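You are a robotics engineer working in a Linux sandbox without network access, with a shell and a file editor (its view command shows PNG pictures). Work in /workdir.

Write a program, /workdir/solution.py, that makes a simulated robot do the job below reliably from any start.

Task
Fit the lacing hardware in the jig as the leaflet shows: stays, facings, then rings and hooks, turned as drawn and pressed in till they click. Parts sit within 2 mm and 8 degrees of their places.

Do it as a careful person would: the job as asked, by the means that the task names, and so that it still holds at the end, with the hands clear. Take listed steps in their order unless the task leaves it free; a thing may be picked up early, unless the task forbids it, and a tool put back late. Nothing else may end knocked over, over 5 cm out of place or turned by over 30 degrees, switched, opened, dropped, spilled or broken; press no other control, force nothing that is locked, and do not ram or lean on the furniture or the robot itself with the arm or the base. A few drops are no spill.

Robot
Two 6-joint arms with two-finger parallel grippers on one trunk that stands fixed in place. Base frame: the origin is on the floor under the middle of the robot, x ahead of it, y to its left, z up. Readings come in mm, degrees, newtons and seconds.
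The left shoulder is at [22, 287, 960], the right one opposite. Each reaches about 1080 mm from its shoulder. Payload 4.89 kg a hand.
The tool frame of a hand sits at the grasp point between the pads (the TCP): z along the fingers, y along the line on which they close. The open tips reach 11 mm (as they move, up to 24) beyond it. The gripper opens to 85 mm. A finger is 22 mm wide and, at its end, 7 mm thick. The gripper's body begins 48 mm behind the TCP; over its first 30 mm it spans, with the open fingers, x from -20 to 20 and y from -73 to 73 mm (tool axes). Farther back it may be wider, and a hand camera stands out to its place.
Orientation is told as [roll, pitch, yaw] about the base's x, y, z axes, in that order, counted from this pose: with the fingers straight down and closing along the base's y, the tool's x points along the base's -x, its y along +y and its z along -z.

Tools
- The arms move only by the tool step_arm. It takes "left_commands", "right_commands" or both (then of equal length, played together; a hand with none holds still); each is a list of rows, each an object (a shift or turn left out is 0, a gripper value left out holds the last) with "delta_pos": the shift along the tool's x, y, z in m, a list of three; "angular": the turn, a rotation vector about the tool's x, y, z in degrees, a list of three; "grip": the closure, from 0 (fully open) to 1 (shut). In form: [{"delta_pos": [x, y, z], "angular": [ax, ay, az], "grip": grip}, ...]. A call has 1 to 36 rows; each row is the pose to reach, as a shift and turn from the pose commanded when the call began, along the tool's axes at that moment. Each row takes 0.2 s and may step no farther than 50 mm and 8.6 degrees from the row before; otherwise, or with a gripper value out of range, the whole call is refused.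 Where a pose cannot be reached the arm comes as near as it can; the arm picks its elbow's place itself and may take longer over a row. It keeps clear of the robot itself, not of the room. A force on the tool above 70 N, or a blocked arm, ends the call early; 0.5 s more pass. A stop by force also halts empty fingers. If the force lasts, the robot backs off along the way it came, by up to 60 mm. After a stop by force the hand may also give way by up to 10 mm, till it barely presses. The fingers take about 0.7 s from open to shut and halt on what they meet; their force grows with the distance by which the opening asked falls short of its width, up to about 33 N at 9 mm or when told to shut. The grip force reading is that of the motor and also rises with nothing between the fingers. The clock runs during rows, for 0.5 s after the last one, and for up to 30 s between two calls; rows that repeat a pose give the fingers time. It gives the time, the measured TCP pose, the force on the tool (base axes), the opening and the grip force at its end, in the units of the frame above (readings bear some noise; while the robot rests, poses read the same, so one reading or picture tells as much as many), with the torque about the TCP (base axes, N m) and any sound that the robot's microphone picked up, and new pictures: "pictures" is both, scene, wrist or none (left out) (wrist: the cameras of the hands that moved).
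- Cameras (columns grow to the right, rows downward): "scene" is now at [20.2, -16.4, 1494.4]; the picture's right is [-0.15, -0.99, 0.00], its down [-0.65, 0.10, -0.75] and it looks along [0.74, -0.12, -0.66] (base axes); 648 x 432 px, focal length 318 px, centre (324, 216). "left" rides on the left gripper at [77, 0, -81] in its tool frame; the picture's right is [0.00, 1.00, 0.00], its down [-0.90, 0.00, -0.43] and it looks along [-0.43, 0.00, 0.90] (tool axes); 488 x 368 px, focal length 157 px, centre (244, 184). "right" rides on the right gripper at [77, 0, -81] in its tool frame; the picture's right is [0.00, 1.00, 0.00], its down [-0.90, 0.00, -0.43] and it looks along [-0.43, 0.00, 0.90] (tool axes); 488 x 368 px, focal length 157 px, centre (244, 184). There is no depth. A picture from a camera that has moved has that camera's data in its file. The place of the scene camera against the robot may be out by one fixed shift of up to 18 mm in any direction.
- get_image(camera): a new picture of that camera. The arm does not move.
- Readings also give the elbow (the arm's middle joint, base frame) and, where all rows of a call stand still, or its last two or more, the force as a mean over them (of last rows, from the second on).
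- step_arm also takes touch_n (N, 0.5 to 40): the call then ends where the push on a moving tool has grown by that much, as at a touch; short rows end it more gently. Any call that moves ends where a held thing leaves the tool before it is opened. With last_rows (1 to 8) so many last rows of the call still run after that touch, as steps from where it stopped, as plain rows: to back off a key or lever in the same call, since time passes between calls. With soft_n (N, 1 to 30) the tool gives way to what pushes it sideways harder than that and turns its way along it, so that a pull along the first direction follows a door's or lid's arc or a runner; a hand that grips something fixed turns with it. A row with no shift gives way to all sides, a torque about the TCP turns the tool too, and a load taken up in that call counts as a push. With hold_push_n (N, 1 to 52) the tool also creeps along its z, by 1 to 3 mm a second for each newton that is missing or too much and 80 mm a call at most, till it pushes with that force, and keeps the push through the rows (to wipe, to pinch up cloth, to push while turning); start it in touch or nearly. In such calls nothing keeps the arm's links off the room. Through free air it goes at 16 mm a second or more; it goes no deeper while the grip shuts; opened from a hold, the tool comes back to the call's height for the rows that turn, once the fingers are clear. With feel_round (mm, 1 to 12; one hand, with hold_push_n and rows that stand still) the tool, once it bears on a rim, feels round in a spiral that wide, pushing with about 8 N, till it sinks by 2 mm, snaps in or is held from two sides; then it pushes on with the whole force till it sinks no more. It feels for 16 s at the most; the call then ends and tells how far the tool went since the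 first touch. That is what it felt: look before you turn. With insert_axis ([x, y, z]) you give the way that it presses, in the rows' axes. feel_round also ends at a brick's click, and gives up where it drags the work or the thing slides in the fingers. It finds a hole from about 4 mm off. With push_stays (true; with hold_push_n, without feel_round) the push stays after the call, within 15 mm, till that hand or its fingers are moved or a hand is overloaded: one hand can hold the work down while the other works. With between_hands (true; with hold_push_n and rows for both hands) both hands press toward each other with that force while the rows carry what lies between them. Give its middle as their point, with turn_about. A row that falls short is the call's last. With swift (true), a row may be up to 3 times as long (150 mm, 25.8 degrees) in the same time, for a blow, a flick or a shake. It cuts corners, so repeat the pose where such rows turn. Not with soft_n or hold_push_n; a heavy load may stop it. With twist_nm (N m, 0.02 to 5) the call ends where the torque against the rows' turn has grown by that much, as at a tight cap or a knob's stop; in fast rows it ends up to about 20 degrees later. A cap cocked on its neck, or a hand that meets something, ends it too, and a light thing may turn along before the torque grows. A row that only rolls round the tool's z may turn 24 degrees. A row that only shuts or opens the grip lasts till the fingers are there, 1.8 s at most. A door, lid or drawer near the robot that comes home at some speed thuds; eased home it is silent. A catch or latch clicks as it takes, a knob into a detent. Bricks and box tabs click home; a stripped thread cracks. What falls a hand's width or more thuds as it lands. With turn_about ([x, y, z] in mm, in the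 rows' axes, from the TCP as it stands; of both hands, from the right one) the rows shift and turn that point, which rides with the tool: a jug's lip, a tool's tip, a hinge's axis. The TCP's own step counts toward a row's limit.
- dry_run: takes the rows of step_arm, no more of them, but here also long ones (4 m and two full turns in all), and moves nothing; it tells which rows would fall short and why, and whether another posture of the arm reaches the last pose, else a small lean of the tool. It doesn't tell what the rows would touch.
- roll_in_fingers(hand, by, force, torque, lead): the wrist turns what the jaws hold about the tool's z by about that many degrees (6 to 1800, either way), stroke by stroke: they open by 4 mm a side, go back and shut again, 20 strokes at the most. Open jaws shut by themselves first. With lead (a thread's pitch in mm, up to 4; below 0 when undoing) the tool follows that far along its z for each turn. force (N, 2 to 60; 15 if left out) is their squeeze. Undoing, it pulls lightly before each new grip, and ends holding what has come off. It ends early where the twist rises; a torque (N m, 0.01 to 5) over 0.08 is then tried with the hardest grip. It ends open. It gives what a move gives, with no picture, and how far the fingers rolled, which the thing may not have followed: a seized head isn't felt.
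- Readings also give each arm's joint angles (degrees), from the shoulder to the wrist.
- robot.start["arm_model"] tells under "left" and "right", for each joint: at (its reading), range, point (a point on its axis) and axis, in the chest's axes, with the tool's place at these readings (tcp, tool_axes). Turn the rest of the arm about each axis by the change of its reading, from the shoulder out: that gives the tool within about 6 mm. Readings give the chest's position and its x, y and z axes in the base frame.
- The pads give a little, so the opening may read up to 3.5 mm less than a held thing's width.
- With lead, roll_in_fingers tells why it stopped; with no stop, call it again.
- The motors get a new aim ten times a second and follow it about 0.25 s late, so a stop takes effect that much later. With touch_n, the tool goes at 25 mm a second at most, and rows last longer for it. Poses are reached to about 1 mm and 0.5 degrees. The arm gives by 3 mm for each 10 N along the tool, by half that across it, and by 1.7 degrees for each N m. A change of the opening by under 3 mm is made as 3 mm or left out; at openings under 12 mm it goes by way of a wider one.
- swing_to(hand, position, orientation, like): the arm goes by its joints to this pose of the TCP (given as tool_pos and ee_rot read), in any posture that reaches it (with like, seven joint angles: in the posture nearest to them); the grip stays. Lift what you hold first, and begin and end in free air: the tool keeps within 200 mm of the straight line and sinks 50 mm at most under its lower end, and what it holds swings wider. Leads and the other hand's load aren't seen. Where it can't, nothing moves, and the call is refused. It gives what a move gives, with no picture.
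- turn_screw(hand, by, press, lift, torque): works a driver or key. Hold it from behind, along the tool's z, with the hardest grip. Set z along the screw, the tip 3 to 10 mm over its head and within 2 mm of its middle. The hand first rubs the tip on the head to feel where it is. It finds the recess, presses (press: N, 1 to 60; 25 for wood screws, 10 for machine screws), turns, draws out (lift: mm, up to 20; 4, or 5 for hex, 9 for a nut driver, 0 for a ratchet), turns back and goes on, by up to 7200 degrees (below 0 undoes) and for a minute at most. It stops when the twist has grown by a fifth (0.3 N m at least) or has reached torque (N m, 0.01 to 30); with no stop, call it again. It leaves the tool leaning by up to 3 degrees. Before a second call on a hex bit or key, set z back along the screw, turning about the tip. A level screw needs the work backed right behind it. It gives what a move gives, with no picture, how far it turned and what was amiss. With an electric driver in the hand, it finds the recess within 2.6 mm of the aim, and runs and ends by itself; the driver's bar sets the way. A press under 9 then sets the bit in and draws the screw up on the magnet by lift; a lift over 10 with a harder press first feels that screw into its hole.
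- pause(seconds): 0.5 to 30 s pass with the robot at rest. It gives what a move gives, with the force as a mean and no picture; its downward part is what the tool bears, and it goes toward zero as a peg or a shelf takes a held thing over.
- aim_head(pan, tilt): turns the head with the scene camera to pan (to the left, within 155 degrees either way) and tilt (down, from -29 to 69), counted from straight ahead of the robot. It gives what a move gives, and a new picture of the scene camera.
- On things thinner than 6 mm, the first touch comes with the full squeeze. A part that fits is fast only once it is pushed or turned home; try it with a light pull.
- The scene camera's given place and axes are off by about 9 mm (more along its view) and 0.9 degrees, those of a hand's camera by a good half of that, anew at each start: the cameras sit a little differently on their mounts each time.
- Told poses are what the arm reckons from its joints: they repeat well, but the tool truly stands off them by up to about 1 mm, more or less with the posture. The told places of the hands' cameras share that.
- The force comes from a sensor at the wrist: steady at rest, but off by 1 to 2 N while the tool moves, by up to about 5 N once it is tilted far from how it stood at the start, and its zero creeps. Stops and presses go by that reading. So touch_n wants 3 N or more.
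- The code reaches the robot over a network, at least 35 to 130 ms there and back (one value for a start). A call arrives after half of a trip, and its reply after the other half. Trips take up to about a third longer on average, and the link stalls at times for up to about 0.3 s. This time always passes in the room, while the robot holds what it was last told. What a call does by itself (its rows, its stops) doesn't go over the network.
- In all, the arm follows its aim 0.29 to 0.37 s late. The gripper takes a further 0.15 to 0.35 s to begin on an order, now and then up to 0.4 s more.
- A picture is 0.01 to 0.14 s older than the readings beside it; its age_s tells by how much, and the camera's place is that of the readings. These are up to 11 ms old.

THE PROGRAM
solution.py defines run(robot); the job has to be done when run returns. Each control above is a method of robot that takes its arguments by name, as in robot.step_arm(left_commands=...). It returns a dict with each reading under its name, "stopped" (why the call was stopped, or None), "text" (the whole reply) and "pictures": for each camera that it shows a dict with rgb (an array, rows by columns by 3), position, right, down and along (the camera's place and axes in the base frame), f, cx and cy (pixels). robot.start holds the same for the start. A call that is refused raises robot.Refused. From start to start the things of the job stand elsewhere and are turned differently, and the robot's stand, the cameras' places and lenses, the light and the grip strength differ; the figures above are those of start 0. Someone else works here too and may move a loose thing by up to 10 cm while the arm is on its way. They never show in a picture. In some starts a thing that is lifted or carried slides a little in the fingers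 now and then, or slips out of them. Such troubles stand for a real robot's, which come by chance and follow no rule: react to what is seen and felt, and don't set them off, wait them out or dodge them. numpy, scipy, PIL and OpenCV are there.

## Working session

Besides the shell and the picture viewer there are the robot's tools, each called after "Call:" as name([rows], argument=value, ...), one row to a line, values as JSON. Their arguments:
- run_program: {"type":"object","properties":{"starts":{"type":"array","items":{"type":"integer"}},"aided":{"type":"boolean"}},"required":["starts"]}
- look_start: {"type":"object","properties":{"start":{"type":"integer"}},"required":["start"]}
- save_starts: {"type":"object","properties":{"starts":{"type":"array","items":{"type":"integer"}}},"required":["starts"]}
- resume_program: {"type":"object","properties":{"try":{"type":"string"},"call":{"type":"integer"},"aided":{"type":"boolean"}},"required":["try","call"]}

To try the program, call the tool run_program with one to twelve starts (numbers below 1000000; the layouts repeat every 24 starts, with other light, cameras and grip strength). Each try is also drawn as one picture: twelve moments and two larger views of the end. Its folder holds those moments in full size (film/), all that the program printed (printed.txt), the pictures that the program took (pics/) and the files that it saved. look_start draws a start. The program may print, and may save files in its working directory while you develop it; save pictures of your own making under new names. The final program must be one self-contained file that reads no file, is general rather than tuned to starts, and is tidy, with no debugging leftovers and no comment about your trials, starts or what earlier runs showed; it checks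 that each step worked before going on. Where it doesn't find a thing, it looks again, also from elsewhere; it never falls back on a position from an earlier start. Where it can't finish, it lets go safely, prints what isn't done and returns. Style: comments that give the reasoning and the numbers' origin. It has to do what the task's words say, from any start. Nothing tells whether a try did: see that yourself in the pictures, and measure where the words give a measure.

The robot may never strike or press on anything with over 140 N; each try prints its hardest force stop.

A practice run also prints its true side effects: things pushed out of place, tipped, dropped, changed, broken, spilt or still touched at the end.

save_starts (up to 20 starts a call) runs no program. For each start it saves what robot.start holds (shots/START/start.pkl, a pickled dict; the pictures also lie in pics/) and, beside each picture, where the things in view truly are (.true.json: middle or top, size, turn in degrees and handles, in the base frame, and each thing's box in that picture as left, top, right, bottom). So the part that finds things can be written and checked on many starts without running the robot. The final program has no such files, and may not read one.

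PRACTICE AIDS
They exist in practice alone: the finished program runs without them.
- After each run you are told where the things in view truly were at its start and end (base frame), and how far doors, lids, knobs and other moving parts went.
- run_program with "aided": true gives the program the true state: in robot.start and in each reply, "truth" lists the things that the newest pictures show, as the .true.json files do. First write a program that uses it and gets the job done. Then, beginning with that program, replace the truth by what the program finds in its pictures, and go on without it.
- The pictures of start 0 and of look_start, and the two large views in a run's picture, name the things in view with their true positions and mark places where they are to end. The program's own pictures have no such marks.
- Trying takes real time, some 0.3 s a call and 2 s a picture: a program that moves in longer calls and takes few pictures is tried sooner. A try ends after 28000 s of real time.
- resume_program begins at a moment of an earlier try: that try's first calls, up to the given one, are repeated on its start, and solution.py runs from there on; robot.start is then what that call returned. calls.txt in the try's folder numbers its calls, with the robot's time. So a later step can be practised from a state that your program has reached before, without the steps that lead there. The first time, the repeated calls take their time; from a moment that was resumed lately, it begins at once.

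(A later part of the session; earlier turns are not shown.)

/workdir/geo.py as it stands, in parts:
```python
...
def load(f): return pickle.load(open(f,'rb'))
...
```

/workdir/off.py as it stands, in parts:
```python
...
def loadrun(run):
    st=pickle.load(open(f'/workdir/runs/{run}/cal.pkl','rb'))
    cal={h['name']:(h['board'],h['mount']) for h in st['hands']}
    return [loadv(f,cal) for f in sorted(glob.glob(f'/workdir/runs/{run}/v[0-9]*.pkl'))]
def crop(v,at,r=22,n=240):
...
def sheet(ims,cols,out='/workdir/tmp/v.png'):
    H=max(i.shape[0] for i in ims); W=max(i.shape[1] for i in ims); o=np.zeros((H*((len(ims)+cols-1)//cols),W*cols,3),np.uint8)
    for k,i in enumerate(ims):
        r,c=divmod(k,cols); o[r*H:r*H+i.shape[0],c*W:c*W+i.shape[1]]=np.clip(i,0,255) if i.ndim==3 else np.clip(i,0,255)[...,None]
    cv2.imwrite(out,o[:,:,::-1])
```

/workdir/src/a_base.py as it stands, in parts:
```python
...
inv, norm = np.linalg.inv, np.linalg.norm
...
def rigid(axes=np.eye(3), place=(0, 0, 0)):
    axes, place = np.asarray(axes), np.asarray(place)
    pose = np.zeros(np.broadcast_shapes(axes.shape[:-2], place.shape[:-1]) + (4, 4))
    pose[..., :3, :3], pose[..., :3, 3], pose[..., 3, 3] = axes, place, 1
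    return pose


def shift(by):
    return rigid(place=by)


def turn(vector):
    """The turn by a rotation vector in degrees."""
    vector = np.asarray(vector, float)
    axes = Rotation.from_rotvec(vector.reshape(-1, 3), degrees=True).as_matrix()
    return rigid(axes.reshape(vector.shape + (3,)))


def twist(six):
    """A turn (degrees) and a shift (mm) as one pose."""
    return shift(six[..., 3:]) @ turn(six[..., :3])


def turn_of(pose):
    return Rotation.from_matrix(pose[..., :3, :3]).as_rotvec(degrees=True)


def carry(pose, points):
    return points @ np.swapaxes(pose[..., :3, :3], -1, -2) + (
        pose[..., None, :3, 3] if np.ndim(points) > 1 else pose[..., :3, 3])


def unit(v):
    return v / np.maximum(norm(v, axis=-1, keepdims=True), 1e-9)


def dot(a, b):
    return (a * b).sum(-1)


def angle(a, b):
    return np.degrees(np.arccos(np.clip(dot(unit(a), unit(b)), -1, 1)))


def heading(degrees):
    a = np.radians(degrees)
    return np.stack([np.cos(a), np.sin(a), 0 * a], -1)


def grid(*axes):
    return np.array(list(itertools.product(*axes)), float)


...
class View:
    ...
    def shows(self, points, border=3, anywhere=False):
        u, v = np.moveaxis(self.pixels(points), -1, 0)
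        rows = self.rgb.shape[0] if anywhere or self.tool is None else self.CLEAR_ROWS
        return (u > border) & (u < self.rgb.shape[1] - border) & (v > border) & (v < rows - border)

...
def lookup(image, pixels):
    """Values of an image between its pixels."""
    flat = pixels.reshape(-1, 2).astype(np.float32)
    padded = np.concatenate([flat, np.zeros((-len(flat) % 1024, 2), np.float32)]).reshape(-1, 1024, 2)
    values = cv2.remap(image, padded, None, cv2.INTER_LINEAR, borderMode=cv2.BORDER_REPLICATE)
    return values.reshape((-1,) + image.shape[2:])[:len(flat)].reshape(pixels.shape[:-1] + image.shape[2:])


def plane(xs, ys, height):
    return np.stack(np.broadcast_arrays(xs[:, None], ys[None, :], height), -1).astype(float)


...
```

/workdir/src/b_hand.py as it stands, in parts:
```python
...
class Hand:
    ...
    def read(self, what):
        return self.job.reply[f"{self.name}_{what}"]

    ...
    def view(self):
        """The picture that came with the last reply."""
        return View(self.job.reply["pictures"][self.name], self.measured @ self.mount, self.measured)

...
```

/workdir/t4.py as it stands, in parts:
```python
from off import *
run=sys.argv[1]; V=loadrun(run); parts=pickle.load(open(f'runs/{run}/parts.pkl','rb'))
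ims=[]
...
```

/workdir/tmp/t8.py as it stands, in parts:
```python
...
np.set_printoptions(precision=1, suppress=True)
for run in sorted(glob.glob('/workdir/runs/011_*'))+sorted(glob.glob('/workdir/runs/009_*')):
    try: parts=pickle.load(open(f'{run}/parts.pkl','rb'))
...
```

View /workdir/tmp/v.png

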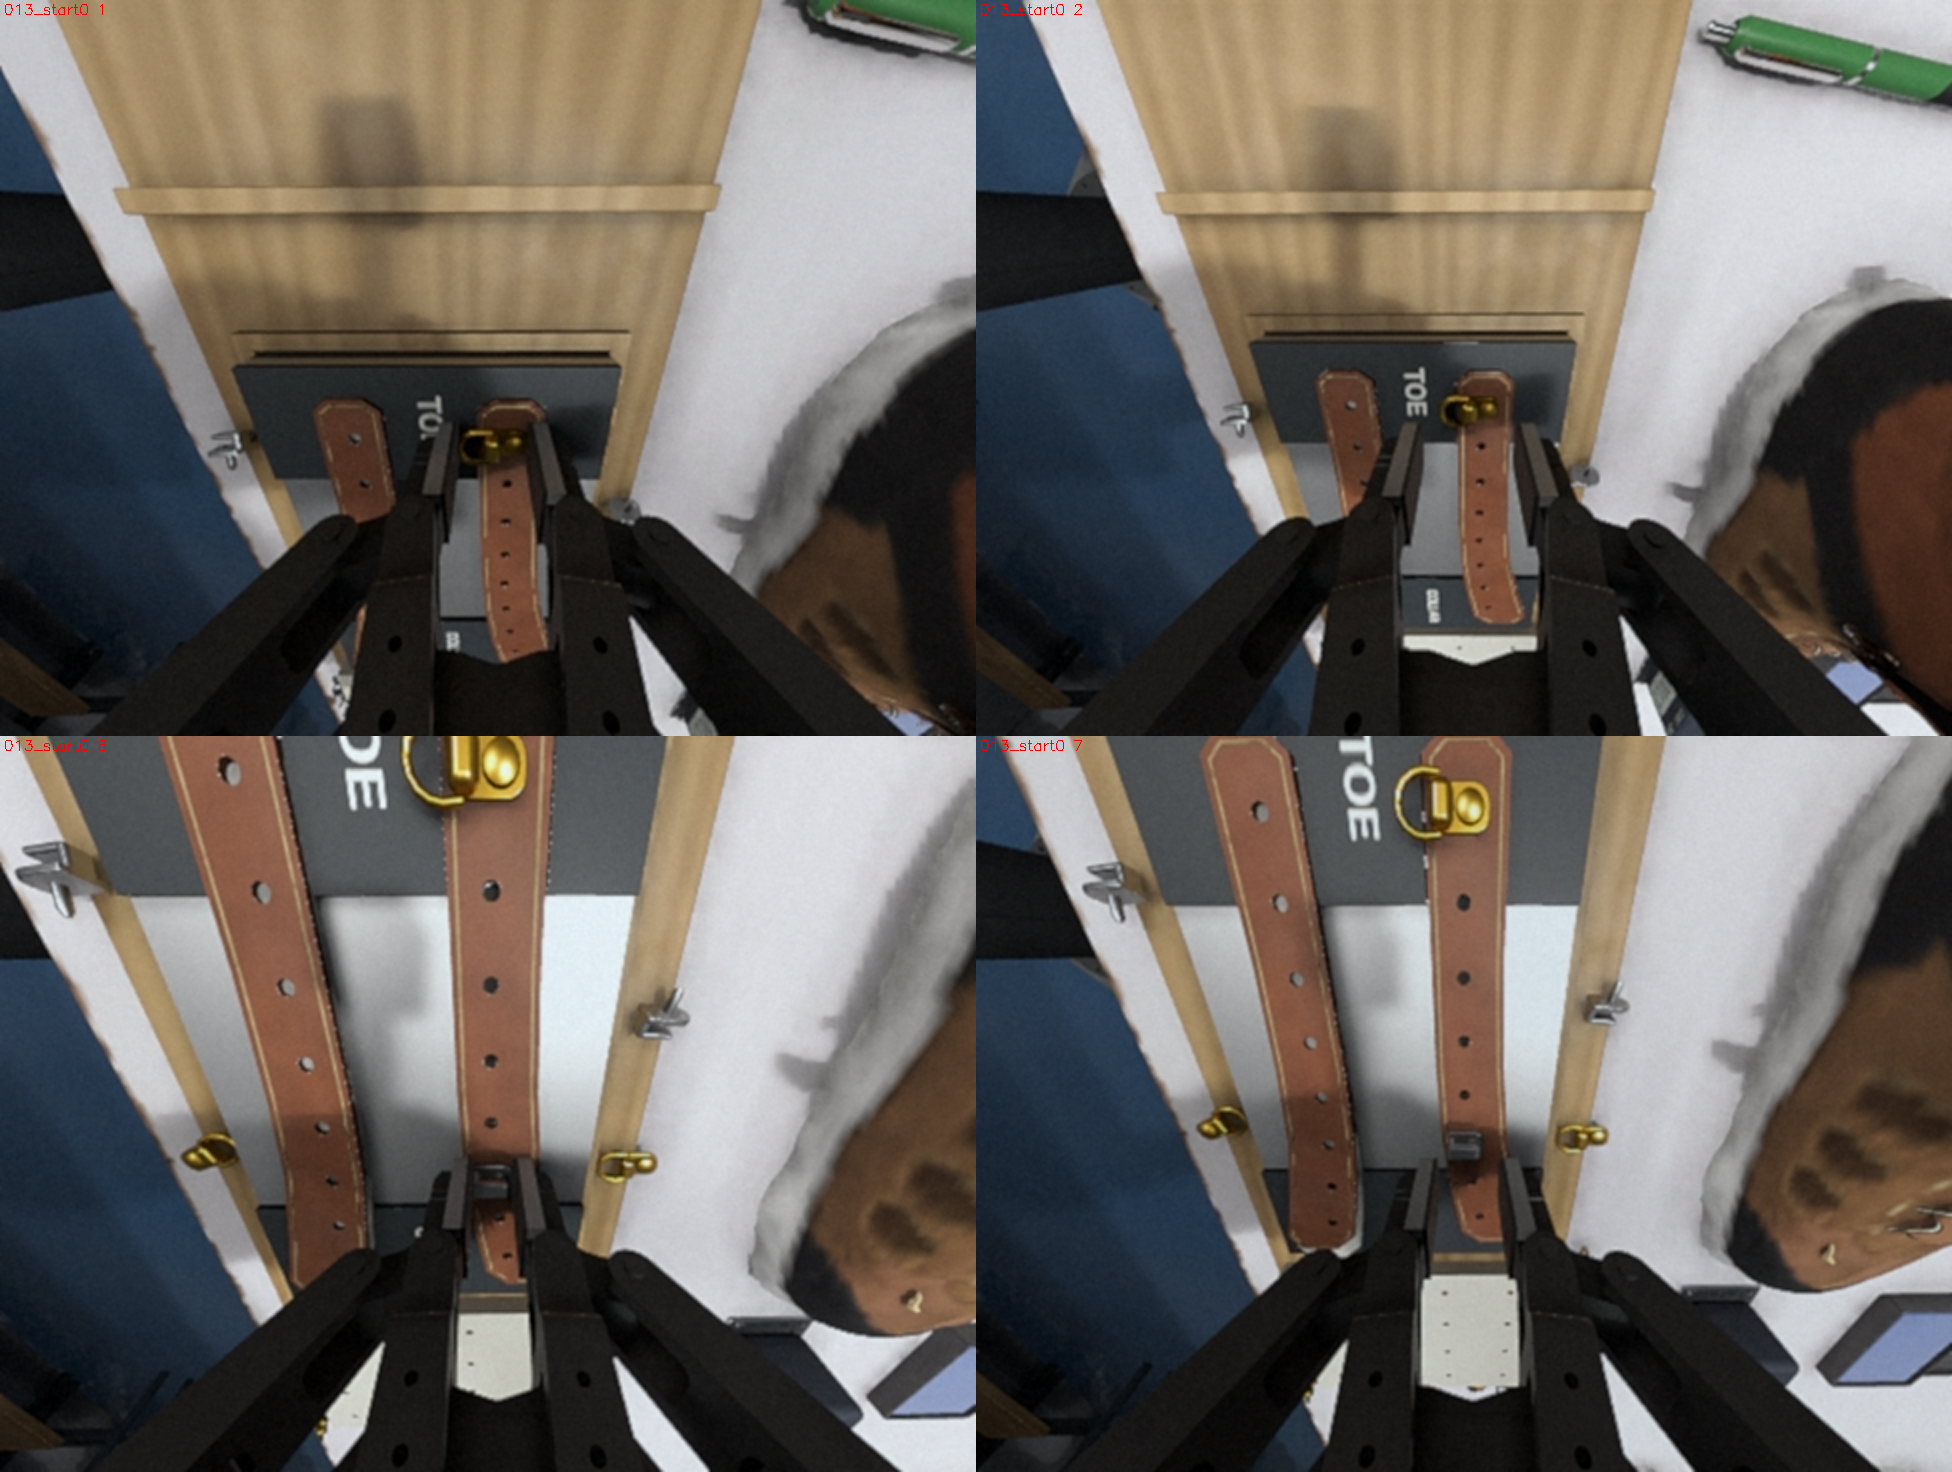

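```bash
cd /workdir
cat > t9.py <<'E'
from off import *
name=sys.argv[1]; items=[]
for run in sorted(glob.glob('runs/011_*'))+sorted(glob.glob('runs/009_*')):
    try: parts=pickle.load(open(f'{run}/parts.pkl','rb')); V=loadrun(run[5:])
    except Exception as e: print(run,e); continue
    for k,o in parts.items():
        if name in o['name']:
            for v in V:
                if v.tag==f'part{k}':
                    im=crop(v,o['at'],16,240)[0].astype(float); im=(im/np.percentile(im,99))**float(sys.argv[2])*255
                    im=np.clip(im,0,255).astype(np.uint8)
                    cv2.putText(im,f"{run[9:]} {k} t{o['tilt']} v{v.n}",(3,14),0,.45,(255,0,0),1); items.append((norm(v.eye-o['at']),im))
items.sort(key=lambda a:a[0]); print([round(a[0]) for a in items])
sheet([a[1] for a in items[:40]],8)
E
python3 t9.py black .5
```

```text
[65, 65, 65, 65, 65, 65, 65, 65, 65, 77, 78, 78, 78, 78, 78, 78, 78, 78, 78, 78, 78, 78, 78, 78, 93, 94, 94, 94, 95, 95, 95, 114]
```

View /workdir/tmp/v.png

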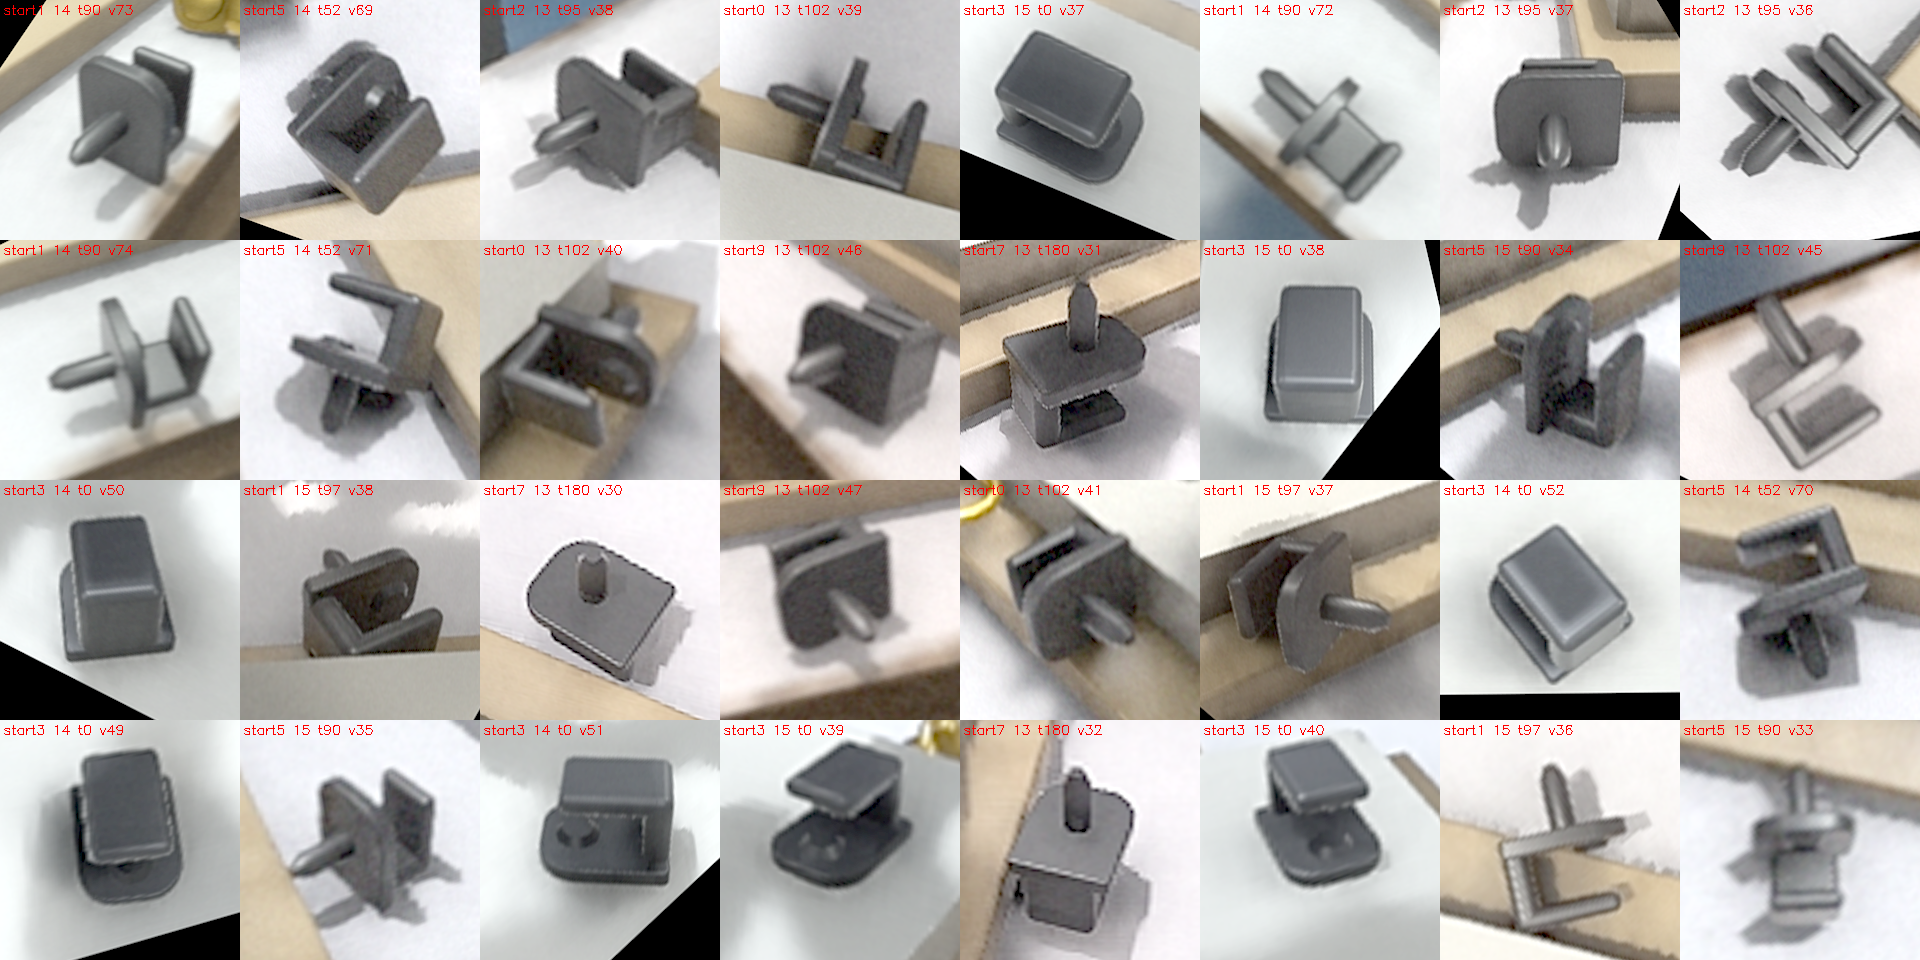

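```bash
cd /workdir && cat > src/c_parts.py <<'E'


# ------------------------------------------------------------------ rings and hooks
# Part frame: origin where the pin leaves the plate, z up when fitted, y toward the loop
# or the hook's back wall. The shapes were fitted to close pictures of the parts.

PIN = 9


def lump(half_width, y0, y1, z0, z1, radii, x=0):
    """Surface points and normals of a box with edges rounded by radii along x, y, z."""
    low, high, radii = np.array([x - half_width, y0, z0]), np.array([x + half_width, y1, z1]), np.array(radii)
    points = np.stack(np.meshgrid(*(np.linspace(a, b, int((b - a) / .25) + 2) for a, b in zip(low, high))), -1)
    points = points[((points == low) | (points == high)).any(-1)]
    core = np.clip(points, low + radii, high - radii)
    out = unit((points - core) / radii)
    return np.hstack([core + radii * out, unit(out / radii)])


def plate(half_width, nose, back, thick, corner, pin=1.6):
    return [lump(half_width, nose, back, 0, thick, (corner, corner, .2)),
            lump(half_width, nose + corner, back, 0, thick, (.4, .4, .4)),
            lump(pin, -pin, pin, -PIN, 0, (pin, pin, 4)), lump(pin, -pin, pin, -5, .5, (pin, pin, .2))]


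def hook(half_width=6, nose=-8.3, back=8.5, thick=2.1, corner=4.8, tongue=3.8, mouth=-5.3, top=9.8, wall=2.1,
         dome=2.8, dome_y=-3, dome_z=3.8):
    return plate(half_width, nose, back, thick, corner) + [
        lump(tongue, back - wall, back, 1, top, (.6, .6, .6)),
        lump(tongue, mouth, back, top - wall, top, (.6, .6, .6)),
        lump(dome, dome_y - dome, dome_y + dome, 2 * thick - dome_z, dome_z, (dome, dome, dome_z - thick))]


def ring(half_width=6.6, nose=-8.3, back=9.5, thick=2.2, corner=4.8, barrel=6, y0=3.5, y1=10.7, top=7.8,
         dome=4.5, dome_y=-2, dome_z=5, loop=8.2, wire=1.2, loop_y=12.3, loop_z=4.5, leg=7):
    bow = heading(np.linspace(0, 180, 36))[:, :2] * loop + (0, loop_y)
    return plate(half_width, nose, back, thick, corner) + [
        lump(barrel, y0, y1, 1, top, (2, 2, 2)),
        lump(dome, dome_y - dome, dome_y + dome, 2 * thick - dome_z, dome_z, (dome, dome, dome_z - thick))] + [
        lump(wire, a - wire, b + wire, loop_z - wire, loop_z + wire, (wire,) * 3, x)
        for x, a, b in [(x, y, y) for x, y in bow] + [(x, leg, loop_y) for x in (-loop, loop)]]


def strokes(image, spread, floor):
    """An image's edges as complex numbers of twice their angle, so that light on dark
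    counts like dark on light. Their strength is taken against that of the edges nearby."""
    slope = cv2.Sobel(image, -1, 1, 0, scale=1 / 8) + 1j * cv2.Sobel(image, -1, 0, 1, scale=1 / 8)
    twice = (slope ** 2).sum(2)
    strength = np.sqrt(abs(twice))
    return twice / (strength + 1e-6) / (cv2.GaussianBlur(strength, (0, 0), spread) + floor)


def pairs(field):
    return np.stack([field.real, field.imag], -1).astype(np.float32)


def facing(along):
    """Frames whose z runs along the given directions."""
    right = unit(np.cross(along, (.01, .02, 1)))
    return np.stack([right, np.cross(unit(along), right), unit(along)], -1)


class Patch:
    """The piece of a view round a point, as a camera aimed at that point would see it."""

    CELL, HALF = .5, 80

    def __init__(self, view, point):
        self.view, self.distance = view, norm(point - view.eye)
        self.camera = rigid(facing(point - view.eye), view.eye)
        steps = np.arange(-self.HALF, self.HALF + 1) * self.CELL
        points = carry(self.camera, plane(steps, steps, self.distance).swapaxes(0, 1))
        self.rgb = cv2.remap(view.rgb.astype(np.float32), view.pixels(points).astype(np.float32), None,
                             cv2.INTER_CUBIC, borderMode=cv2.BORDER_REPLICATE).clip(0, 255)
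        light = np.log(cv2.GaussianBlur(self.rgb, (0, 0), .6) + 12)
        grey = light.mean(2, keepdims=True)
        # Colour weighs three times: shadows have none, so it tells a part from its shadow.
        edges = strokes(np.dstack([grey, 1.5 * (light - grey)]), 3, .03)
        self.edges = pairs(edges * view.shows(points, 1, anywhere=True))

    def pixels(self, points):
        local = (points - self.camera[:3, 3]) @ self.camera[:3, :3]
        return self.HALF + local[..., :2] / local[..., 2:] * self.distance / self.CELL


class Shape:
    """A kind of part: its surface, and its outlines from all sides."""

    SIDES, SPINS = 300, 30  # both about 12 degrees apart

    def __init__(self, name, lumps):
        self.name, cloud = name, np.vstack(lumps)
        cloud = cloud[np.unique(np.rint(cloud[:, :3] / .25), axis=0, return_index=True)[1]]
        self.points, self.normals = cloud[:, :3].astype(np.float32), cloud[:, 3:].astype(np.float32)
        self.low, self.high = self.points.min(0), self.points.max(0)
        self.middle = (self.low + self.high) / 2
        self.half = int(norm(self.points - self.middle, axis=1).max()) + 2
        k = np.arange(self.SIDES) + .5  # a Fibonacci spiral spreads the sides evenly
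        up = 1 - 2 * k / self.SIDES
        self.sides = facing(heading(137.508 * k) * np.sqrt(1 - up ** 2)[:, None] + up[:, None] * Z)
        self.outlines = None

    def draw(self, seen, distance):
        """Edges and depths of the part at a pose in a camera's frame, and where that drawing is centred."""
        points, normals = carry(seen, self.points), self.normals @ seen[:3, :3].T
        order = np.flatnonzero(dot(points, normals) < .2 * distance)
        order = order[np.argsort(-points[order, 2])]
        points, middle, half = points[order], carry(seen, self.middle), 2 * self.half + 4
        corner = np.rint(middle[:2] / middle[2] * distance / Patch.CELL) - half
        u, v = (np.rint(points[:, :2] / points[:, 2:] * distance / Patch.CELL) - corner).clip(0, 2 * half).astype(int).T
        image = np.zeros((2 * half + 1, 2 * half + 1, 4), np.float32)
        image[v, u] = np.c_[normals[order], points[:, 2]]
        solid = image[..., 3:] > 0
        depth = np.where(solid, image[..., 3:], middle[2] + 25).astype(np.float32)
        soft = cv2.GaussianBlur(np.dstack([.5 * image[..., :3], solid, depth / 25]).astype(np.float32), (0, 0), .8)
        return strokes(soft, 3, .12), cv2.erode(depth, np.ones((5, 5))), corner, solid[..., 0]

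    def edges(self, pose, patch, count=300):
        """Points of the part that make edges in a patch, and the strokes that they should meet there."""
        seen = inv(patch.camera) @ pose
        field, depth, corner, _ = self.draw(seen, patch.distance)
        v, u = np.nonzero(abs(field) > .55)
        v, u = v[::len(v) // count + 1], u[::len(u) // count + 1]
        rays = np.c_[(np.c_[u, v] + corner) * Patch.CELL / patch.distance, np.ones(len(u))]
        weight = np.sqrt((abs(field) > .55).sum()) / len(u)
        return carry(inv(seen), rays * depth[v, u][:, None]), pairs(field[v, u]) * weight

    def coarse(self, field):
        return cv2.GaussianBlur(field, (0, 0), 1.4)[::2, ::2]

    def guesses(self, patches, point, reach, count):
        """Poses within reach (mm) of a point whose outlines best meet the edges in all patches."""
        if self.outlines is None:
            drawn = [self.draw(shift(Z * 80) @ rigid(side.T) @ shift(-self.middle), 80)[0] for side in self.sides]
            self.outlines = unit(np.array([self.coarse(pairs(field))[2:-2, 2:-2].ravel() for field in drawn]))
        spins = np.arange(self.SPINS) * 360 / self.SPINS
        turns = (turn(spins[:, None] * Z)[:, None, :3, :3] @ self.sides.swapaxes(1, 2)).reshape(-1, 3, 3)
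        steps = np.arange(-reach, reach + .1, 1.25)
        places = point + grid(steps, steps, steps)
        places = places[norm(places - point, axis=1) <= reach]
        tables, size, half = [], 2 * self.half + 1, self.half + reach
        for patch in patches:
            # Spin the picture instead of the outlines; one product then tries all sides at all shifts.
            table = np.empty((self.SPINS, self.SIDES, (2 * reach + 1) ** 2), np.float32)
            for k, spin in enumerate(spins):
                warp = cv2.getRotationMatrix2D((Patch.HALF,) * 2, spin, 1)
                warp[:, 2] += 2 * half - Patch.HALF
                field = self.coarse(cv2.warpAffine(patch.edges, warp, (4 * half + 1,) * 2))
                field = pairs((field @ (1, 1j)) * np.exp(-2j * np.radians(spin)))
                windows = np.lib.stride_tricks.sliding_window_view(field, (size, size, 2))
                table[k] = self.outlines @ windows.reshape(-1, size * size * 2).T
            seen = patch.camera[:3, :3].T @ turns
            side = cKDTree(self.sides[:, :, 2]).query(seen[:, 2])[1]
            rest = seen @ self.sides[side]
            spin = np.rint(np.arctan2(rest[:, 1, 0], rest[:, 0, 0]) / 2 / np.pi * self.SPINS).astype(int) % self.SPINS
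            spot = (patch.pixels(places) - Patch.HALF) @ (1, 1j) * Patch.CELL * np.exp(-1j * np.radians(spins))[:, None]
            u, v = np.moveaxis(np.rint(pairs(spot)).clip(-reach, reach).astype(int) + reach, -1, 0)
            tables.append((table[spin, side], spin, v * (2 * reach + 1) + u))
        hopeful = np.argsort(-sum(table.max(1) for table, _, _ in tables))[:1200]
        scores = sum(np.take_along_axis(table[hopeful], spot[spin[hopeful]], 1) for table, spin, spot in tables)
        poses = (rigid(turns[hopeful], places[scores.argmax(1)]) @ shift(-self.middle))[np.argsort(-scores.max(1))]
        kept = []
        while len(poses) and len(kept) < count:
            kept.append(poses[0])
            poses = poses[norm(turn_of(inv(poses[0]) @ poses), axis=1) > 24]
        return kept

    def settle(self, patches, pose, doubts):
        """Moves a pose to where its edges meet the pictures' best; gives the score and the pose."""
        for doubt in doubts:
            edges = [self.edges(pose, patch) for patch in patches]
            pose = climb(lambda poses: agreement(patches, edges, poses), pose, self.middle,
                         doubt * np.array([4, 4, 4, .7, .7, .7]))
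        return agreement(patches, [self.edges(pose, patch) for patch in patches], pose[None])[0], pose


def agreement(patches, edges, poses):
    return np.mean([(lookup(patch.edges, patch.pixels(carry(poses, points))) * wanted).sum((1, 2))
                    for patch, (points, wanted) in zip(patches, edges)], 0)


def climb(score, pose, middle, doubt, rounds=6, tries=60):
    """Seeks the best pose nearby: tries some at random, and draws the next ones like the best fifth."""
    chance, mean = np.random.default_rng(0), np.zeros(6)
    for _ in range(rounds):
        steps = chance.normal(size=(tries // 2, 6)) * doubt
        steps = mean + np.vstack([steps, -steps])
        best = steps[np.argsort(-score(pose @ shift(middle) @ twist(steps) @ shift(-middle)))[:tries // 5]]
        doubt = .3 * doubt + .7 * np.sqrt(((best - mean) ** 2).mean(0))
        mean = best.mean(0)
    return pose @ shift(middle) @ twist(mean) @ shift(-middle)


RING = Shape("ring", ring())
BLACK = Shape("black hook", hook(half_width=7, tongue=5, top=11.8))
SILVER = Shape("silver hook", hook())
E
cat > pe.py <<'E'
from off import *
KIND={'bra':RING,'bla':BLACK,'sil':SILVER}
def cases(pat='011'):
    out=[]
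    for run in sorted(glob.glob(f'runs/{pat}_*')):
        try: parts=pickle.load(open(f'{run}/parts.pkl','rb')); V=loadrun(run[5:])
        except Exception as e: continue
        for k,o in parts.items():
            vs=[v for v in V if v.tag==f'part{k}']
            if len(vs)>=2: out.append((run[5:],k,o,vs))
    return out
def err(S,pose,o):
    c=carry(pose,S.middle); tilt=angle(pose[:3,2],Z); yaw=np.degrees(np.arctan2(pose[1,0],pose[0,0]))
    return c-o['at'], tilt-o['tilt'], ((yaw-o['yaw']+180)%360-180)*np.hypot(pose[0,0],pose[1,0])
def overlay(S,pose,v,at,txt='',r=20,n=200):
    im,to=crop(v,at,r,n); im=np.clip((im/np.percentile(im,99))**.7*255,0,255).astype(np.uint8)
    p=Patch(v,at); pts,w=S.edges(pose,p,3000); m=norm(w,axis=1); 
    for q in to(carry(pose,pts[m>np.percentile(m,55)])): cv2.circle(im,(int(round(q[0])),int(round(q[1]))),0,(255,0,0),-1)
    cv2.putText(im,txt,(2,12),0,.4,(0,0,255),1); return im
if __name__=='__main__':
    C=cases(); print(len(C)); rng=np.random.default_rng(1); ims=[]
    for run,k,o,vs in C[:int(sys.argv[1])]:
        S=KIND[o['name'][:3]]; t0=time.time()
        at=o['at']+rng.normal(size=3)*(2.5,2.5,1.5); P=[Patch(v,at) for v in vs]
        G=S.guesses(P,at,9,10); t1=time.time()
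        R=sorted([S.settle(P,g,(1.5,))+(i,) for i,g in enumerate(G)],key=lambda a:-a[0])
        R=sorted([S.settle(P,g,(1,.5))+(i,) for s,g,i in R[:4]],key=lambda a:-a[0])
        s,pose,i=R[0]; e=err(S,pose,o)
        print(run,k,S.name,o['tilt'],'rank',i,np.array([r[0] for r in R]),e[0],round(e[1]),round(e[2]),f'{t1-t0:.1f} {time.time()-t1:.1f}')
        ims+=[overlay(S,pose,v,o['at'],f'{run[9:]} {k}') for v in vs[:3]]
    sheet(ims[:54],9)
E
python3 pe.py 16
```

```text
133
011_start0 0 ring 7 rank 0 [19.33 19.06 18.56 16.92] [-1.08  0.31 -1.73] 13 2 1.6 0.6
011_start0 1 ring 7 rank 1 [20.51 19.94 19.74 18.95] [-0.32 -0.29 -1.49] 14 3 0.4 0.6
011_start0 2 ring 60 rank 0 [18.71 18.11 17.84 16.25] [-0.79 -0.56  0.84] -6 2 0.4 0.6
011_start0 3 ring 60 rank 2 [25.39 25.13 23.73 23.49] [ 0.48  1.14 -0.71] 2 1 0.4 0.6
011_start0 4 ring 7 rank 1 [24.85 23.64 22.7  17.95] [ 0.81  0.93 -1.81] 4 1 0.3 0.5
011_start0 6 ring 180 rank 0 [25.27 25.15 22.18 21.63] [ 1.09  0.06 -1.08] -6 7 0.4 0.5
011_start0 7 ring 12 rank 1 [18.47 17.35 17.28 16.88] [ 1.06 -0.1   0.92] 5 8 0.4 0.5
011_start0 8 silver hook 113 rank 0 [16.37 15.48 12.31 11.76] [-0.   -0.06 -0.24] 3 -5 0.9 0.4
011_start0 9 silver hook 52 rank 0 [18.89 18.86 12.97 11.79] [ 0.64  0.7  -0.47] 4 -3 0.3 0.4
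011_start0 10 silver hook 108 rank 0 [15.38 15.24 13.1  12.96] [0.39 1.39 0.02] 3 6 0.3 0.4
011_start0 11 silver hook 0 rank 6 [17.45 16.97 16.77 13.1 ] [-0.26  0.62  0.31] 1 0 0.4 0.4
011_start0 12 silver hook 112 rank 1 [15.79 15.31 11.56 10.17] [-0.29  1.18 -0.47] 2 0 0.3 0.4
011_start0 13 black hook 102 rank 0 [21.53 19.84 19.76 14.2 ] [ 0.43  0.44 -0.39] 3 4 1.1 0.5
011_start0 14 silver hook 108 rank 0 [20.37 19.34 14.19 13.58] [-0.03  0.12  0.16] 2 1 0.3 0.4
011_start1 0 ring 9 rank 2 [25.19 24.53 24.47 24.3 ] [-0.75  0.79 -1.9 ] 5 -5 0.4 0.5
011_start1 1 ring 3 rank 0 [22.91 22.46 22.24 17.5 ] [-0.34 -0.57 -0.39] 11 8 0.4 0.5
```

View /workdir/tmp/v.png

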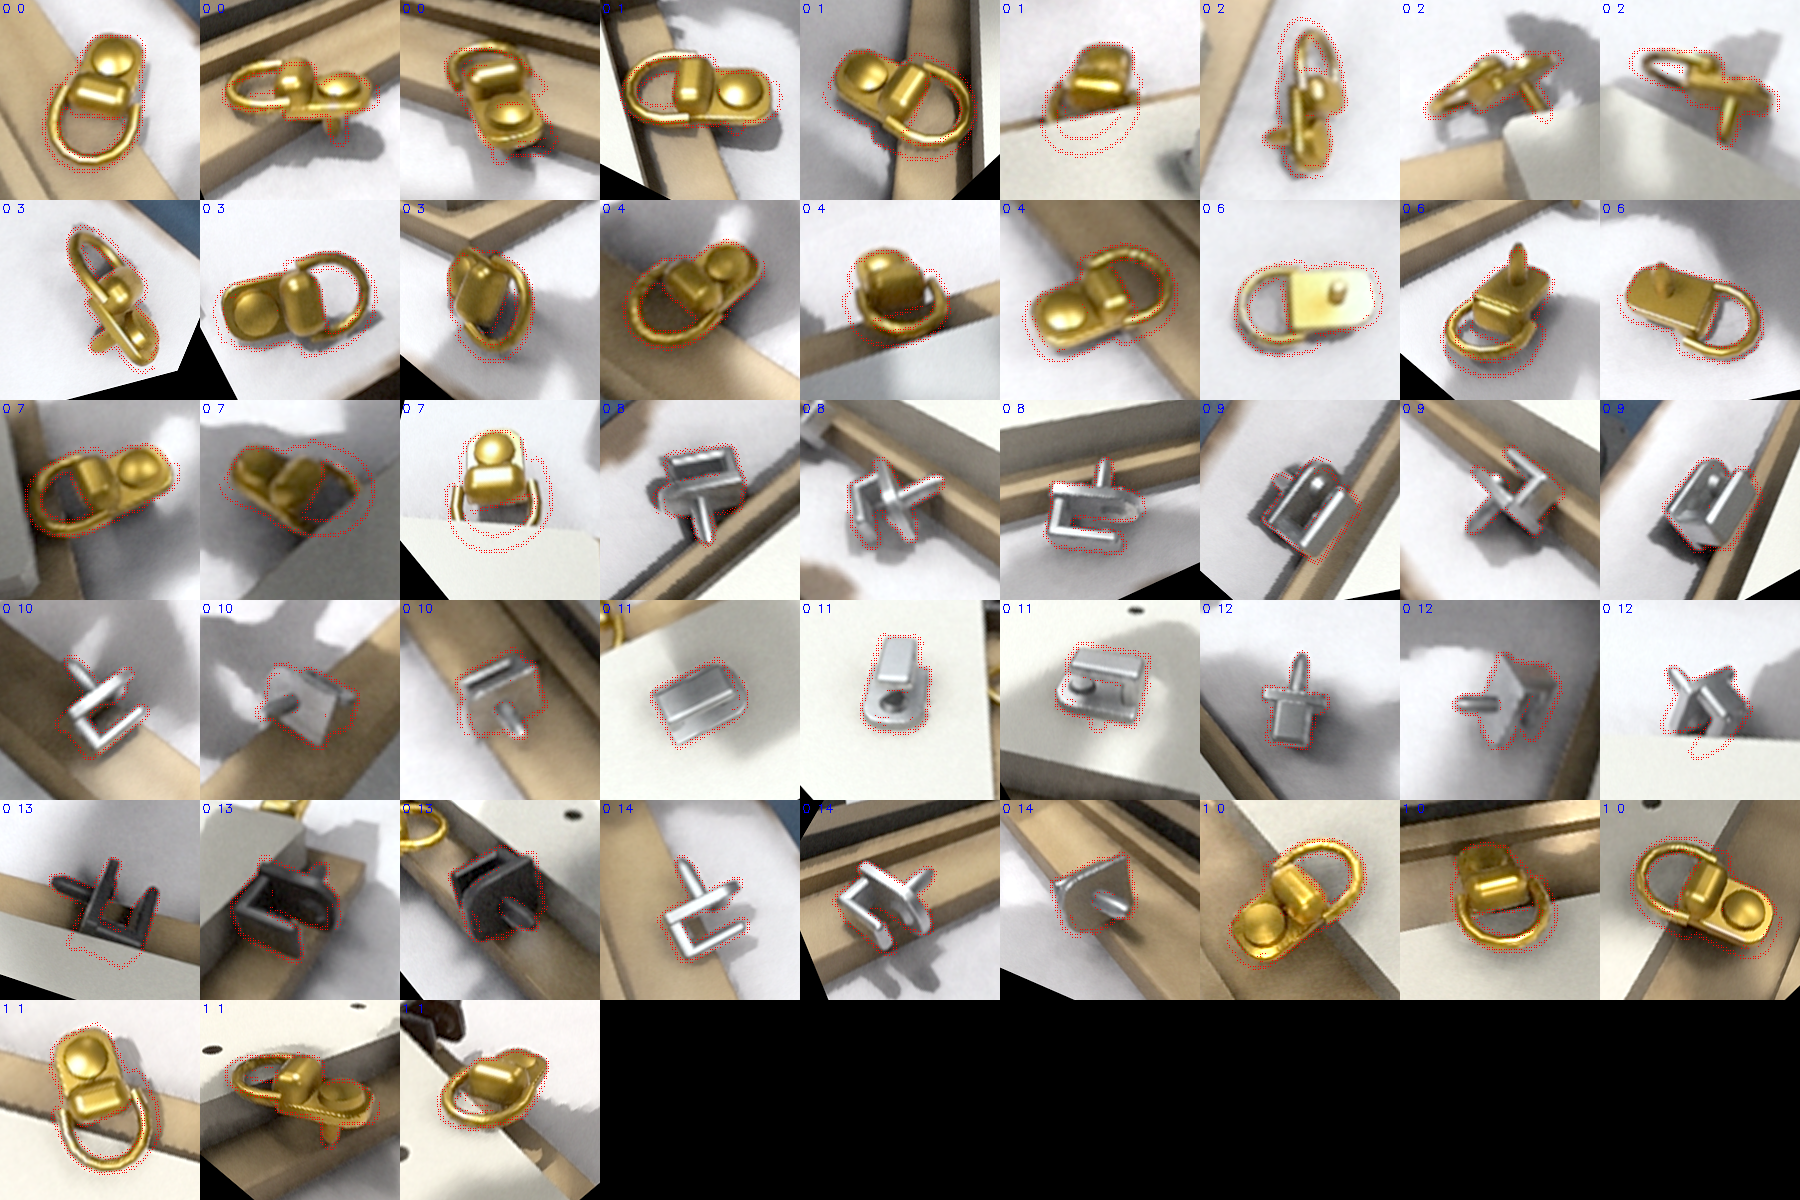

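```bash
cd /workdir && python3 - <<'E'
import re
s=open('src/c_parts.py').read()
s=s.replace("""        points, normals = carry(seen, self.points), self.normals @ seen[:3, :3].T
""","""        # Each point fills its whole cell, which would fatten the part by 0.2 mm all round.
        points, normals = carry(seen, self.points - .2 * self.normals), self.normals @ seen[:3, :3].T
""")
open('src/c_parts.py','w').write(s)
E
cat > pe0.py <<'E'
from pe import *
C=cases()+cases('009'); rng=np.random.default_rng(1); out={}
for run,k,o,vs in C:
    S=KIND[o['name'][:3]]
    at=o['at']; P=[Patch(v,at) for v in vs]
    G=S.guesses(P,at,3,8)
    R=sorted([S.settle(P,g,(1.5,))+(i,) for i,g in enumerate(G)],key=lambda a:-a[0])
    R=sorted([S.settle(P,g,(1,.5))+(i,) for s,g,i in R[:3]],key=lambda a:-a[0])
    s,pose,i=R[0]; e=err(S,pose,o); out[run,k]=pose
    if norm(e[0])>2.5 or abs(e[1])>12 or abs(e[2])>12: print(run,k,S.name,o['tilt'],'rank',i,np.array([r[0] for r in R]),e[0],round(e[1]),round(e[2]))
pickle.dump(out,open('tmp/poses.pkl','wb')); print(len(out))
E
time python3 pe0.py
cat > pe1.py <<'E'
from pe import *
import inspect
which=sys.argv[1]
fn={'bra':ring,'sil':hook,'bla':hook}[which]
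par={k:v.default for k,v in inspect.signature(fn).parameters.items()}
if which=='bla': par.update(half_width=7, tongue=5, top=11.8)
poses=pickle.load(open('tmp/poses.pkl','rb')); D=[]
for run,k,o,vs in cases()+cases('009'):
    if o['name'][:3]!=which: continue
    e=err(KIND[which],poses[run,k],o)
    if norm(e[0])>2.5 or abs(e[1])>15 or abs(e[2])>15: continue
    D.append([[Patch(v,o['at']) for v in vs],poses[run,k],o])
D=D[::len(D)//26+1]; print(len(D))
def total(par):
    S=Shape('',fn(**par)); return np.mean([agreement(P,[S.edges(T,p,2000) for p in P],T[None])[0] for P,T,o in D])
for it in range(4):
    S=Shape('',fn(**par))
    for d in D: d[1]=S.settle(d[0],d[1],(.7,.35))[1]
    E=np.array([np.r_[err(S,T,o)[0],err(S,T,o)[1:],T[:3,:3].T@err(S,T,o)[0]] for P,T,o in D])
    best=total(par); print(it,best,'err',E.mean(0),E.std(0),S.low,S.high,flush=True)
    for k in par:
        h=.4 if it<2 else .25
        a,b=total({**par,k:par[k]-h}),total({**par,k:par[k]+h})
        c=2*best-a-b; d=np.clip((b-a)/(2*c),-1.5,1.5)*h if c>0 else np.sign(b-a)*h
        new={**par,k:round(par[k]+d,2)}; t=total(new)
        if t>best-.01: par,best=new,t
    print({k:float(v) for k,v in par.items()},flush=True)
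E
export OMP_NUM_THREADS=1 OPENBLAS_NUM_THREADS=1; (python3 pe1.py bra > tmp/bra.txt 2>&1 &) ; python3 pe1.py sil; python3 pe1.py bla; sleep 20; cat tmp/bra.txt
```

```text
011_start1 2 ring 41 rank 7 [27.37 26.01 24.21] [ 1.03  1.23 -0.38] 17 -4
011_start1 4 ring 0 rank 2 [26.85 25.58 25.33] [-1.27 -0.53 -0.93] 16 -5
011_start10 0 ring 7 rank 0 [20.6  19.73 19.22] [-0.56 -0.39 -1.77] 15 1
011_start10 4 ring 0 rank 3 [30.55 30.25 29.38] [-0.34  1.44 -0.02] 17 6
011_start10 6 ring 0 rank 1 [26.71 26.2  25.38] [-1.47  0.74 -0.43] 13 2
011_start2 2 ring 0 rank 0 [24.44 24.07 21.94] [-0.58 -0.36 -0.83] 15 0
011_start2 6 ring 0 rank 3 [24.68 24.61 21.79] [-0.88 -0.2  -0.73] 15 0
011_start4 2 ring 0 rank 0 [35.54 34.12 33.05] [-0.36  0.9  -0.34] 16 5
011_start4 4 ring 60 rank 1 [26.8  23.78 22.93] [ 1.84  0.05 -1.29] 0 -14
011_start4 5 ring 60 rank 1 [24.13 23.42 23.38] [2.19 0.8  0.77] 4 14
011_start5 6 silver hook 108 rank 0 [18.8  16.69 16.6 ] [-1.02 -0.13  0.23] 0 14
011_start6 0 ring 0 rank 2 [25.8  24.37 24.27] [-1.45 -0.62 -0.04] 17 -6
011_start6 10 silver hook 108 rank 0 [15.08 14.87 14.68] [-0.53  1.27 -0.36] 2 -34
011_start7 6 ring 0 rank 1 [31.37 30.78 29.4 ] [-1.33  0.63  0.09] 13 3
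009_start3 1 ring 90 rank 0 [21.61 20.84 20.52] [ 1.28  0.15 -0.52] 3 16
009_start3 2 ring 0 rank 2 [27.19 26.87 26.18] [-1.46 -0.6  -0.67] 12 -3
009_start3 10 silver hook 108 rank 2 [13.92 13.56 12.49] [-0.34  0.22 -1.85] -2 12
009_start8 1 ring 0 rank 2 [26.04 25.45 24.52] [-1.82 -0.21 -0.73] 15 5
009_start8 6 ring 0 rank 0 [30.76 30.38 26.89] [-0.93  0.19  0.19] 13 5
009_start8 13 silver hook 114 rank 2 [22.19 20.43 19.91] [ 1.9  -0.46 -1.38] -64 -3
163
22
0 17.462253011293022 err [ 0.12  0.15  0.14  2.   -0.29 -0.23 -0.17 -0.07] [0.5  0.51 0.56 2.45 3.23 0.48 0.49 0.56] [-6.   -8.3  -8.98] [6.  8.5 9.8]
{'half_width': 5.77, 'nose': -8.53, 'back': 8.5, 'thick': 2.62, 'corner': 4.27, 'tongue': 3.39, 'mouth': -5.17, 'top': 9.71, 'wall': 2.32, 'dome': 2.98, 'dome_y': -3.38, 'dome_z': 3.68}
1 18.731178383112265 err [ 0.13  0.17  0.21  1.37 -0.09 -0.22 -0.23 -0.09] [0.49 0.5  0.63 2.1  3.01 0.53 0.45 0.62] [-5.77 -8.53 -8.98] [5.77 8.5  9.71]
{'half_width': 5.65, 'nose': -8.31, 'back': 8.45, 'thick': 2.48, 'corner': 4.03, 'tongue': 3.28, 'mouth': -4.99, 'top': 9.77, 'wall': 2.32, 'dome': 3.16, 'dome_y': -3.78, 'dome_z': 3.47}
2 19.143244972360517 err [ 0.12  0.16  0.27  1.38  0.05 -0.19 -0.16 -0.08] [0.47 0.47 0.62 1.85 2.63 0.51 0.45 0.64] [-5.65 -8.31 -8.98] [5.65 8.45 9.77]
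{'half_width': 5.64, 'nose': -7.98, 'back': 8.45, 'thick': 2.49, 'corner': 3.7, 'tongue': 3.25, 'mouth': -4.99, 'top': 9.78, 'wall': 2.36, 'dome': 2.8, 'dome_y': -4.03, 'dome_z': 3.53}
3 19.296368588550955 err [ 0.08  0.15  0.28  1.24 -0.01 -0.19 -0.02 -0.06] [0.45 0.45 0.63 1.92 2.76 0.48 0.45 0.66] [-5.64 -7.98 -8.98] [5.64 8.45 9.78]
{'half_width': 5.64, 'nose': -7.98, 'back': 8.48, 'thick': 2.49, 'corner': 3.37, 'tongue': 3.22, 'mouth': -4.99, 'top': 9.79, 'wall': 2.41, 'dome': 2.42, 'dome_y': -4.4, 'dome_z': 3.53}
10
0 25.48686449157563 err [-0.01  0.18 -0.21  1.26  0.13 -0.12 -0.1   0.11] [0.67 0.27 0.35 1.84 1.96 0.46 0.38 0.57] [-7.   -8.3  -8.98] [ 7.   8.5 11.8]
{'half_width': 6.84, 'nose': -8.32, 'back': 8.36, 'thick': 2.29, 'corner': 4.2, 'tongue': 4.72, 'mouth': -5.0, 'top': 11.8, 'wall': 2.32, 'dome': 2.8, 'dome_y': -3.19, 'dome_z': 3.57}
1 26.98779215070215 err [ 0.    0.17 -0.11  0.8   0.22 -0.07 -0.1   0.17] [0.68 0.25 0.33 1.25 1.77 0.4  0.37 0.57] [-6.84 -8.32 -8.98] [ 6.84  8.36 11.8 ]
{'half_width': 6.77, 'nose': -8.18, 'back': 8.36, 'thick': 2.29, 'corner': 3.77, 'tongue': 4.69, 'mouth': -5.0, 'top': 11.71, 'wall': 2.32, 'dome': 2.97, 'dome_y': -3.19, 'dome_z': 3.57}
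2 27.42989288052624 err [ 0.    0.15 -0.11  0.75  0.38 -0.05 -0.03  0.14] [0.66 0.23 0.34 1.16 1.69 0.4  0.36 0.56] [-6.77 -8.18 -8.98] [ 6.77  8.36 11.71]
{'half_width': 6.74, 'nose': -8.11, 'back': 8.22, 'thick': 2.29, 'corner': 3.54, 'tongue': 4.71, 'mouth': -4.96, 'top': 11.71, 'wall': 2.32, 'dome': 2.96, 'dome_y': -3.34, 'dome_z': 3.52}
3 27.535816225111972 err [-0.01  0.16 -0.07  0.79  0.62 -0.01 -0.05  0.13] [0.65 0.24 0.33 1.12 2.14 0.42 0.36 0.55] [-6.74 -8.11 -8.98] [ 6.74  8.22 11.71]
{'half_width': 6.68, 'nose': -8.03, 'back': 8.25, 'thick': 2.29, 'corner': 3.43, 'tongue': 4.71, 'mouth': -4.97, 'top': 11.69, 'wall': 2.31, 'dome': 3.21, 'dome_y': -3.32, 'dome_z': 3.52}
26
0 25.552276630577488 err [ 0.28  0.01 -0.34  3.09 -0.3   0.02 -0.51 -0.23] [1.07 0.66 0.77 6.37 5.87 0.97 0.8  0.69] [-9.4  -8.3  -8.98] [ 9.4  21.69  7.8 ]
{'half_width': 6.0, 'nose': -7.7, 'back': 9.25, 'thick': 2.61, 'corner': 4.4, 'barrel': 5.4, 'y0': 3.89, 'y1': 10.4, 'top': 7.68, 'dome': 5.01, 'dome_y': -1.79, 'dome_z': 4.66, 'loop': 7.93, 'wire': 1.0, 'loop_y': 12.3, 'loop_z': 4.37, 'leg': 7.4}
1 29.636721721387737 err [ 0.29  0.02 -0.03  1.82 -0.55  0.03 -0.39 -0.13] [0.89 0.61 0.67 3.96 4.83 0.8  0.71 0.61] [-8.92 -7.7  -8.98] [ 8.92 21.21  7.68]
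{'half_width': 5.71, 'nose': -7.32, 'back': 9.1, 'thick': 2.38, 'corner': 4.0, 'barrel': 5.37, 'y0': 3.99, 'y1': 10.3, 'top': 7.58, 'dome': 5.61, 'dome_y': -1.66, 'dome_z': 4.55, 'loop': 7.68, 'wire': 0.96, 'loop_y': 12.3, 'loop_z': 4.27, 'leg': 8.0}
2 31.993725821107397 err [ 0.25  0.02  0.12  0.85 -0.66  0.02 -0.31 -0.13] [0.8  0.6  0.65 2.28 3.75 0.72 0.67 0.65] [-8.64 -7.32 -8.98] [ 8.64 20.93  7.58]
{'half_width': 5.65, 'nose': -7.27, 'back': 8.96, 'thick': 2.23, 'corner': 3.98, 'barrel': 5.41, 'y0': 3.98, 'y1': 10.27, 'top': 7.41, 'dome': 5.66, 'dome_y': -1.72, 'dome_z': 4.52, 'loop': 7.52, 'wire': 0.96, 'loop_y': 12.35, 'loop_z': 4.19, 'leg': 8.15}
3 32.71919241519825 err [ 0.2   0.01  0.17  0.41 -0.65  0.01 -0.37 -0.15] [0.78 0.61 0.63 1.76 3.13 0.66 0.66 0.64] [-8.48 -7.37 -8.98] [ 8.48 20.82  7.41]
{'half_width': 5.65, 'nose': -7.27, 'back': 8.92, 'thick': 2.21, 'corner': 3.99, 'barrel': 5.57, 'y0': 4.01, 'y1': 10.26, 'top': 7.41, 'dome': 5.67, 'dome_y': -1.79, 'dome_z': 4.43, 'loop': 7.44, 'wire': 1.01, 'loop_y': 12.36, 'loop_z': 4.13, 'leg': 8.06}
real	1m26.554s
user	1m53.972s
sys	0m0.447s
```

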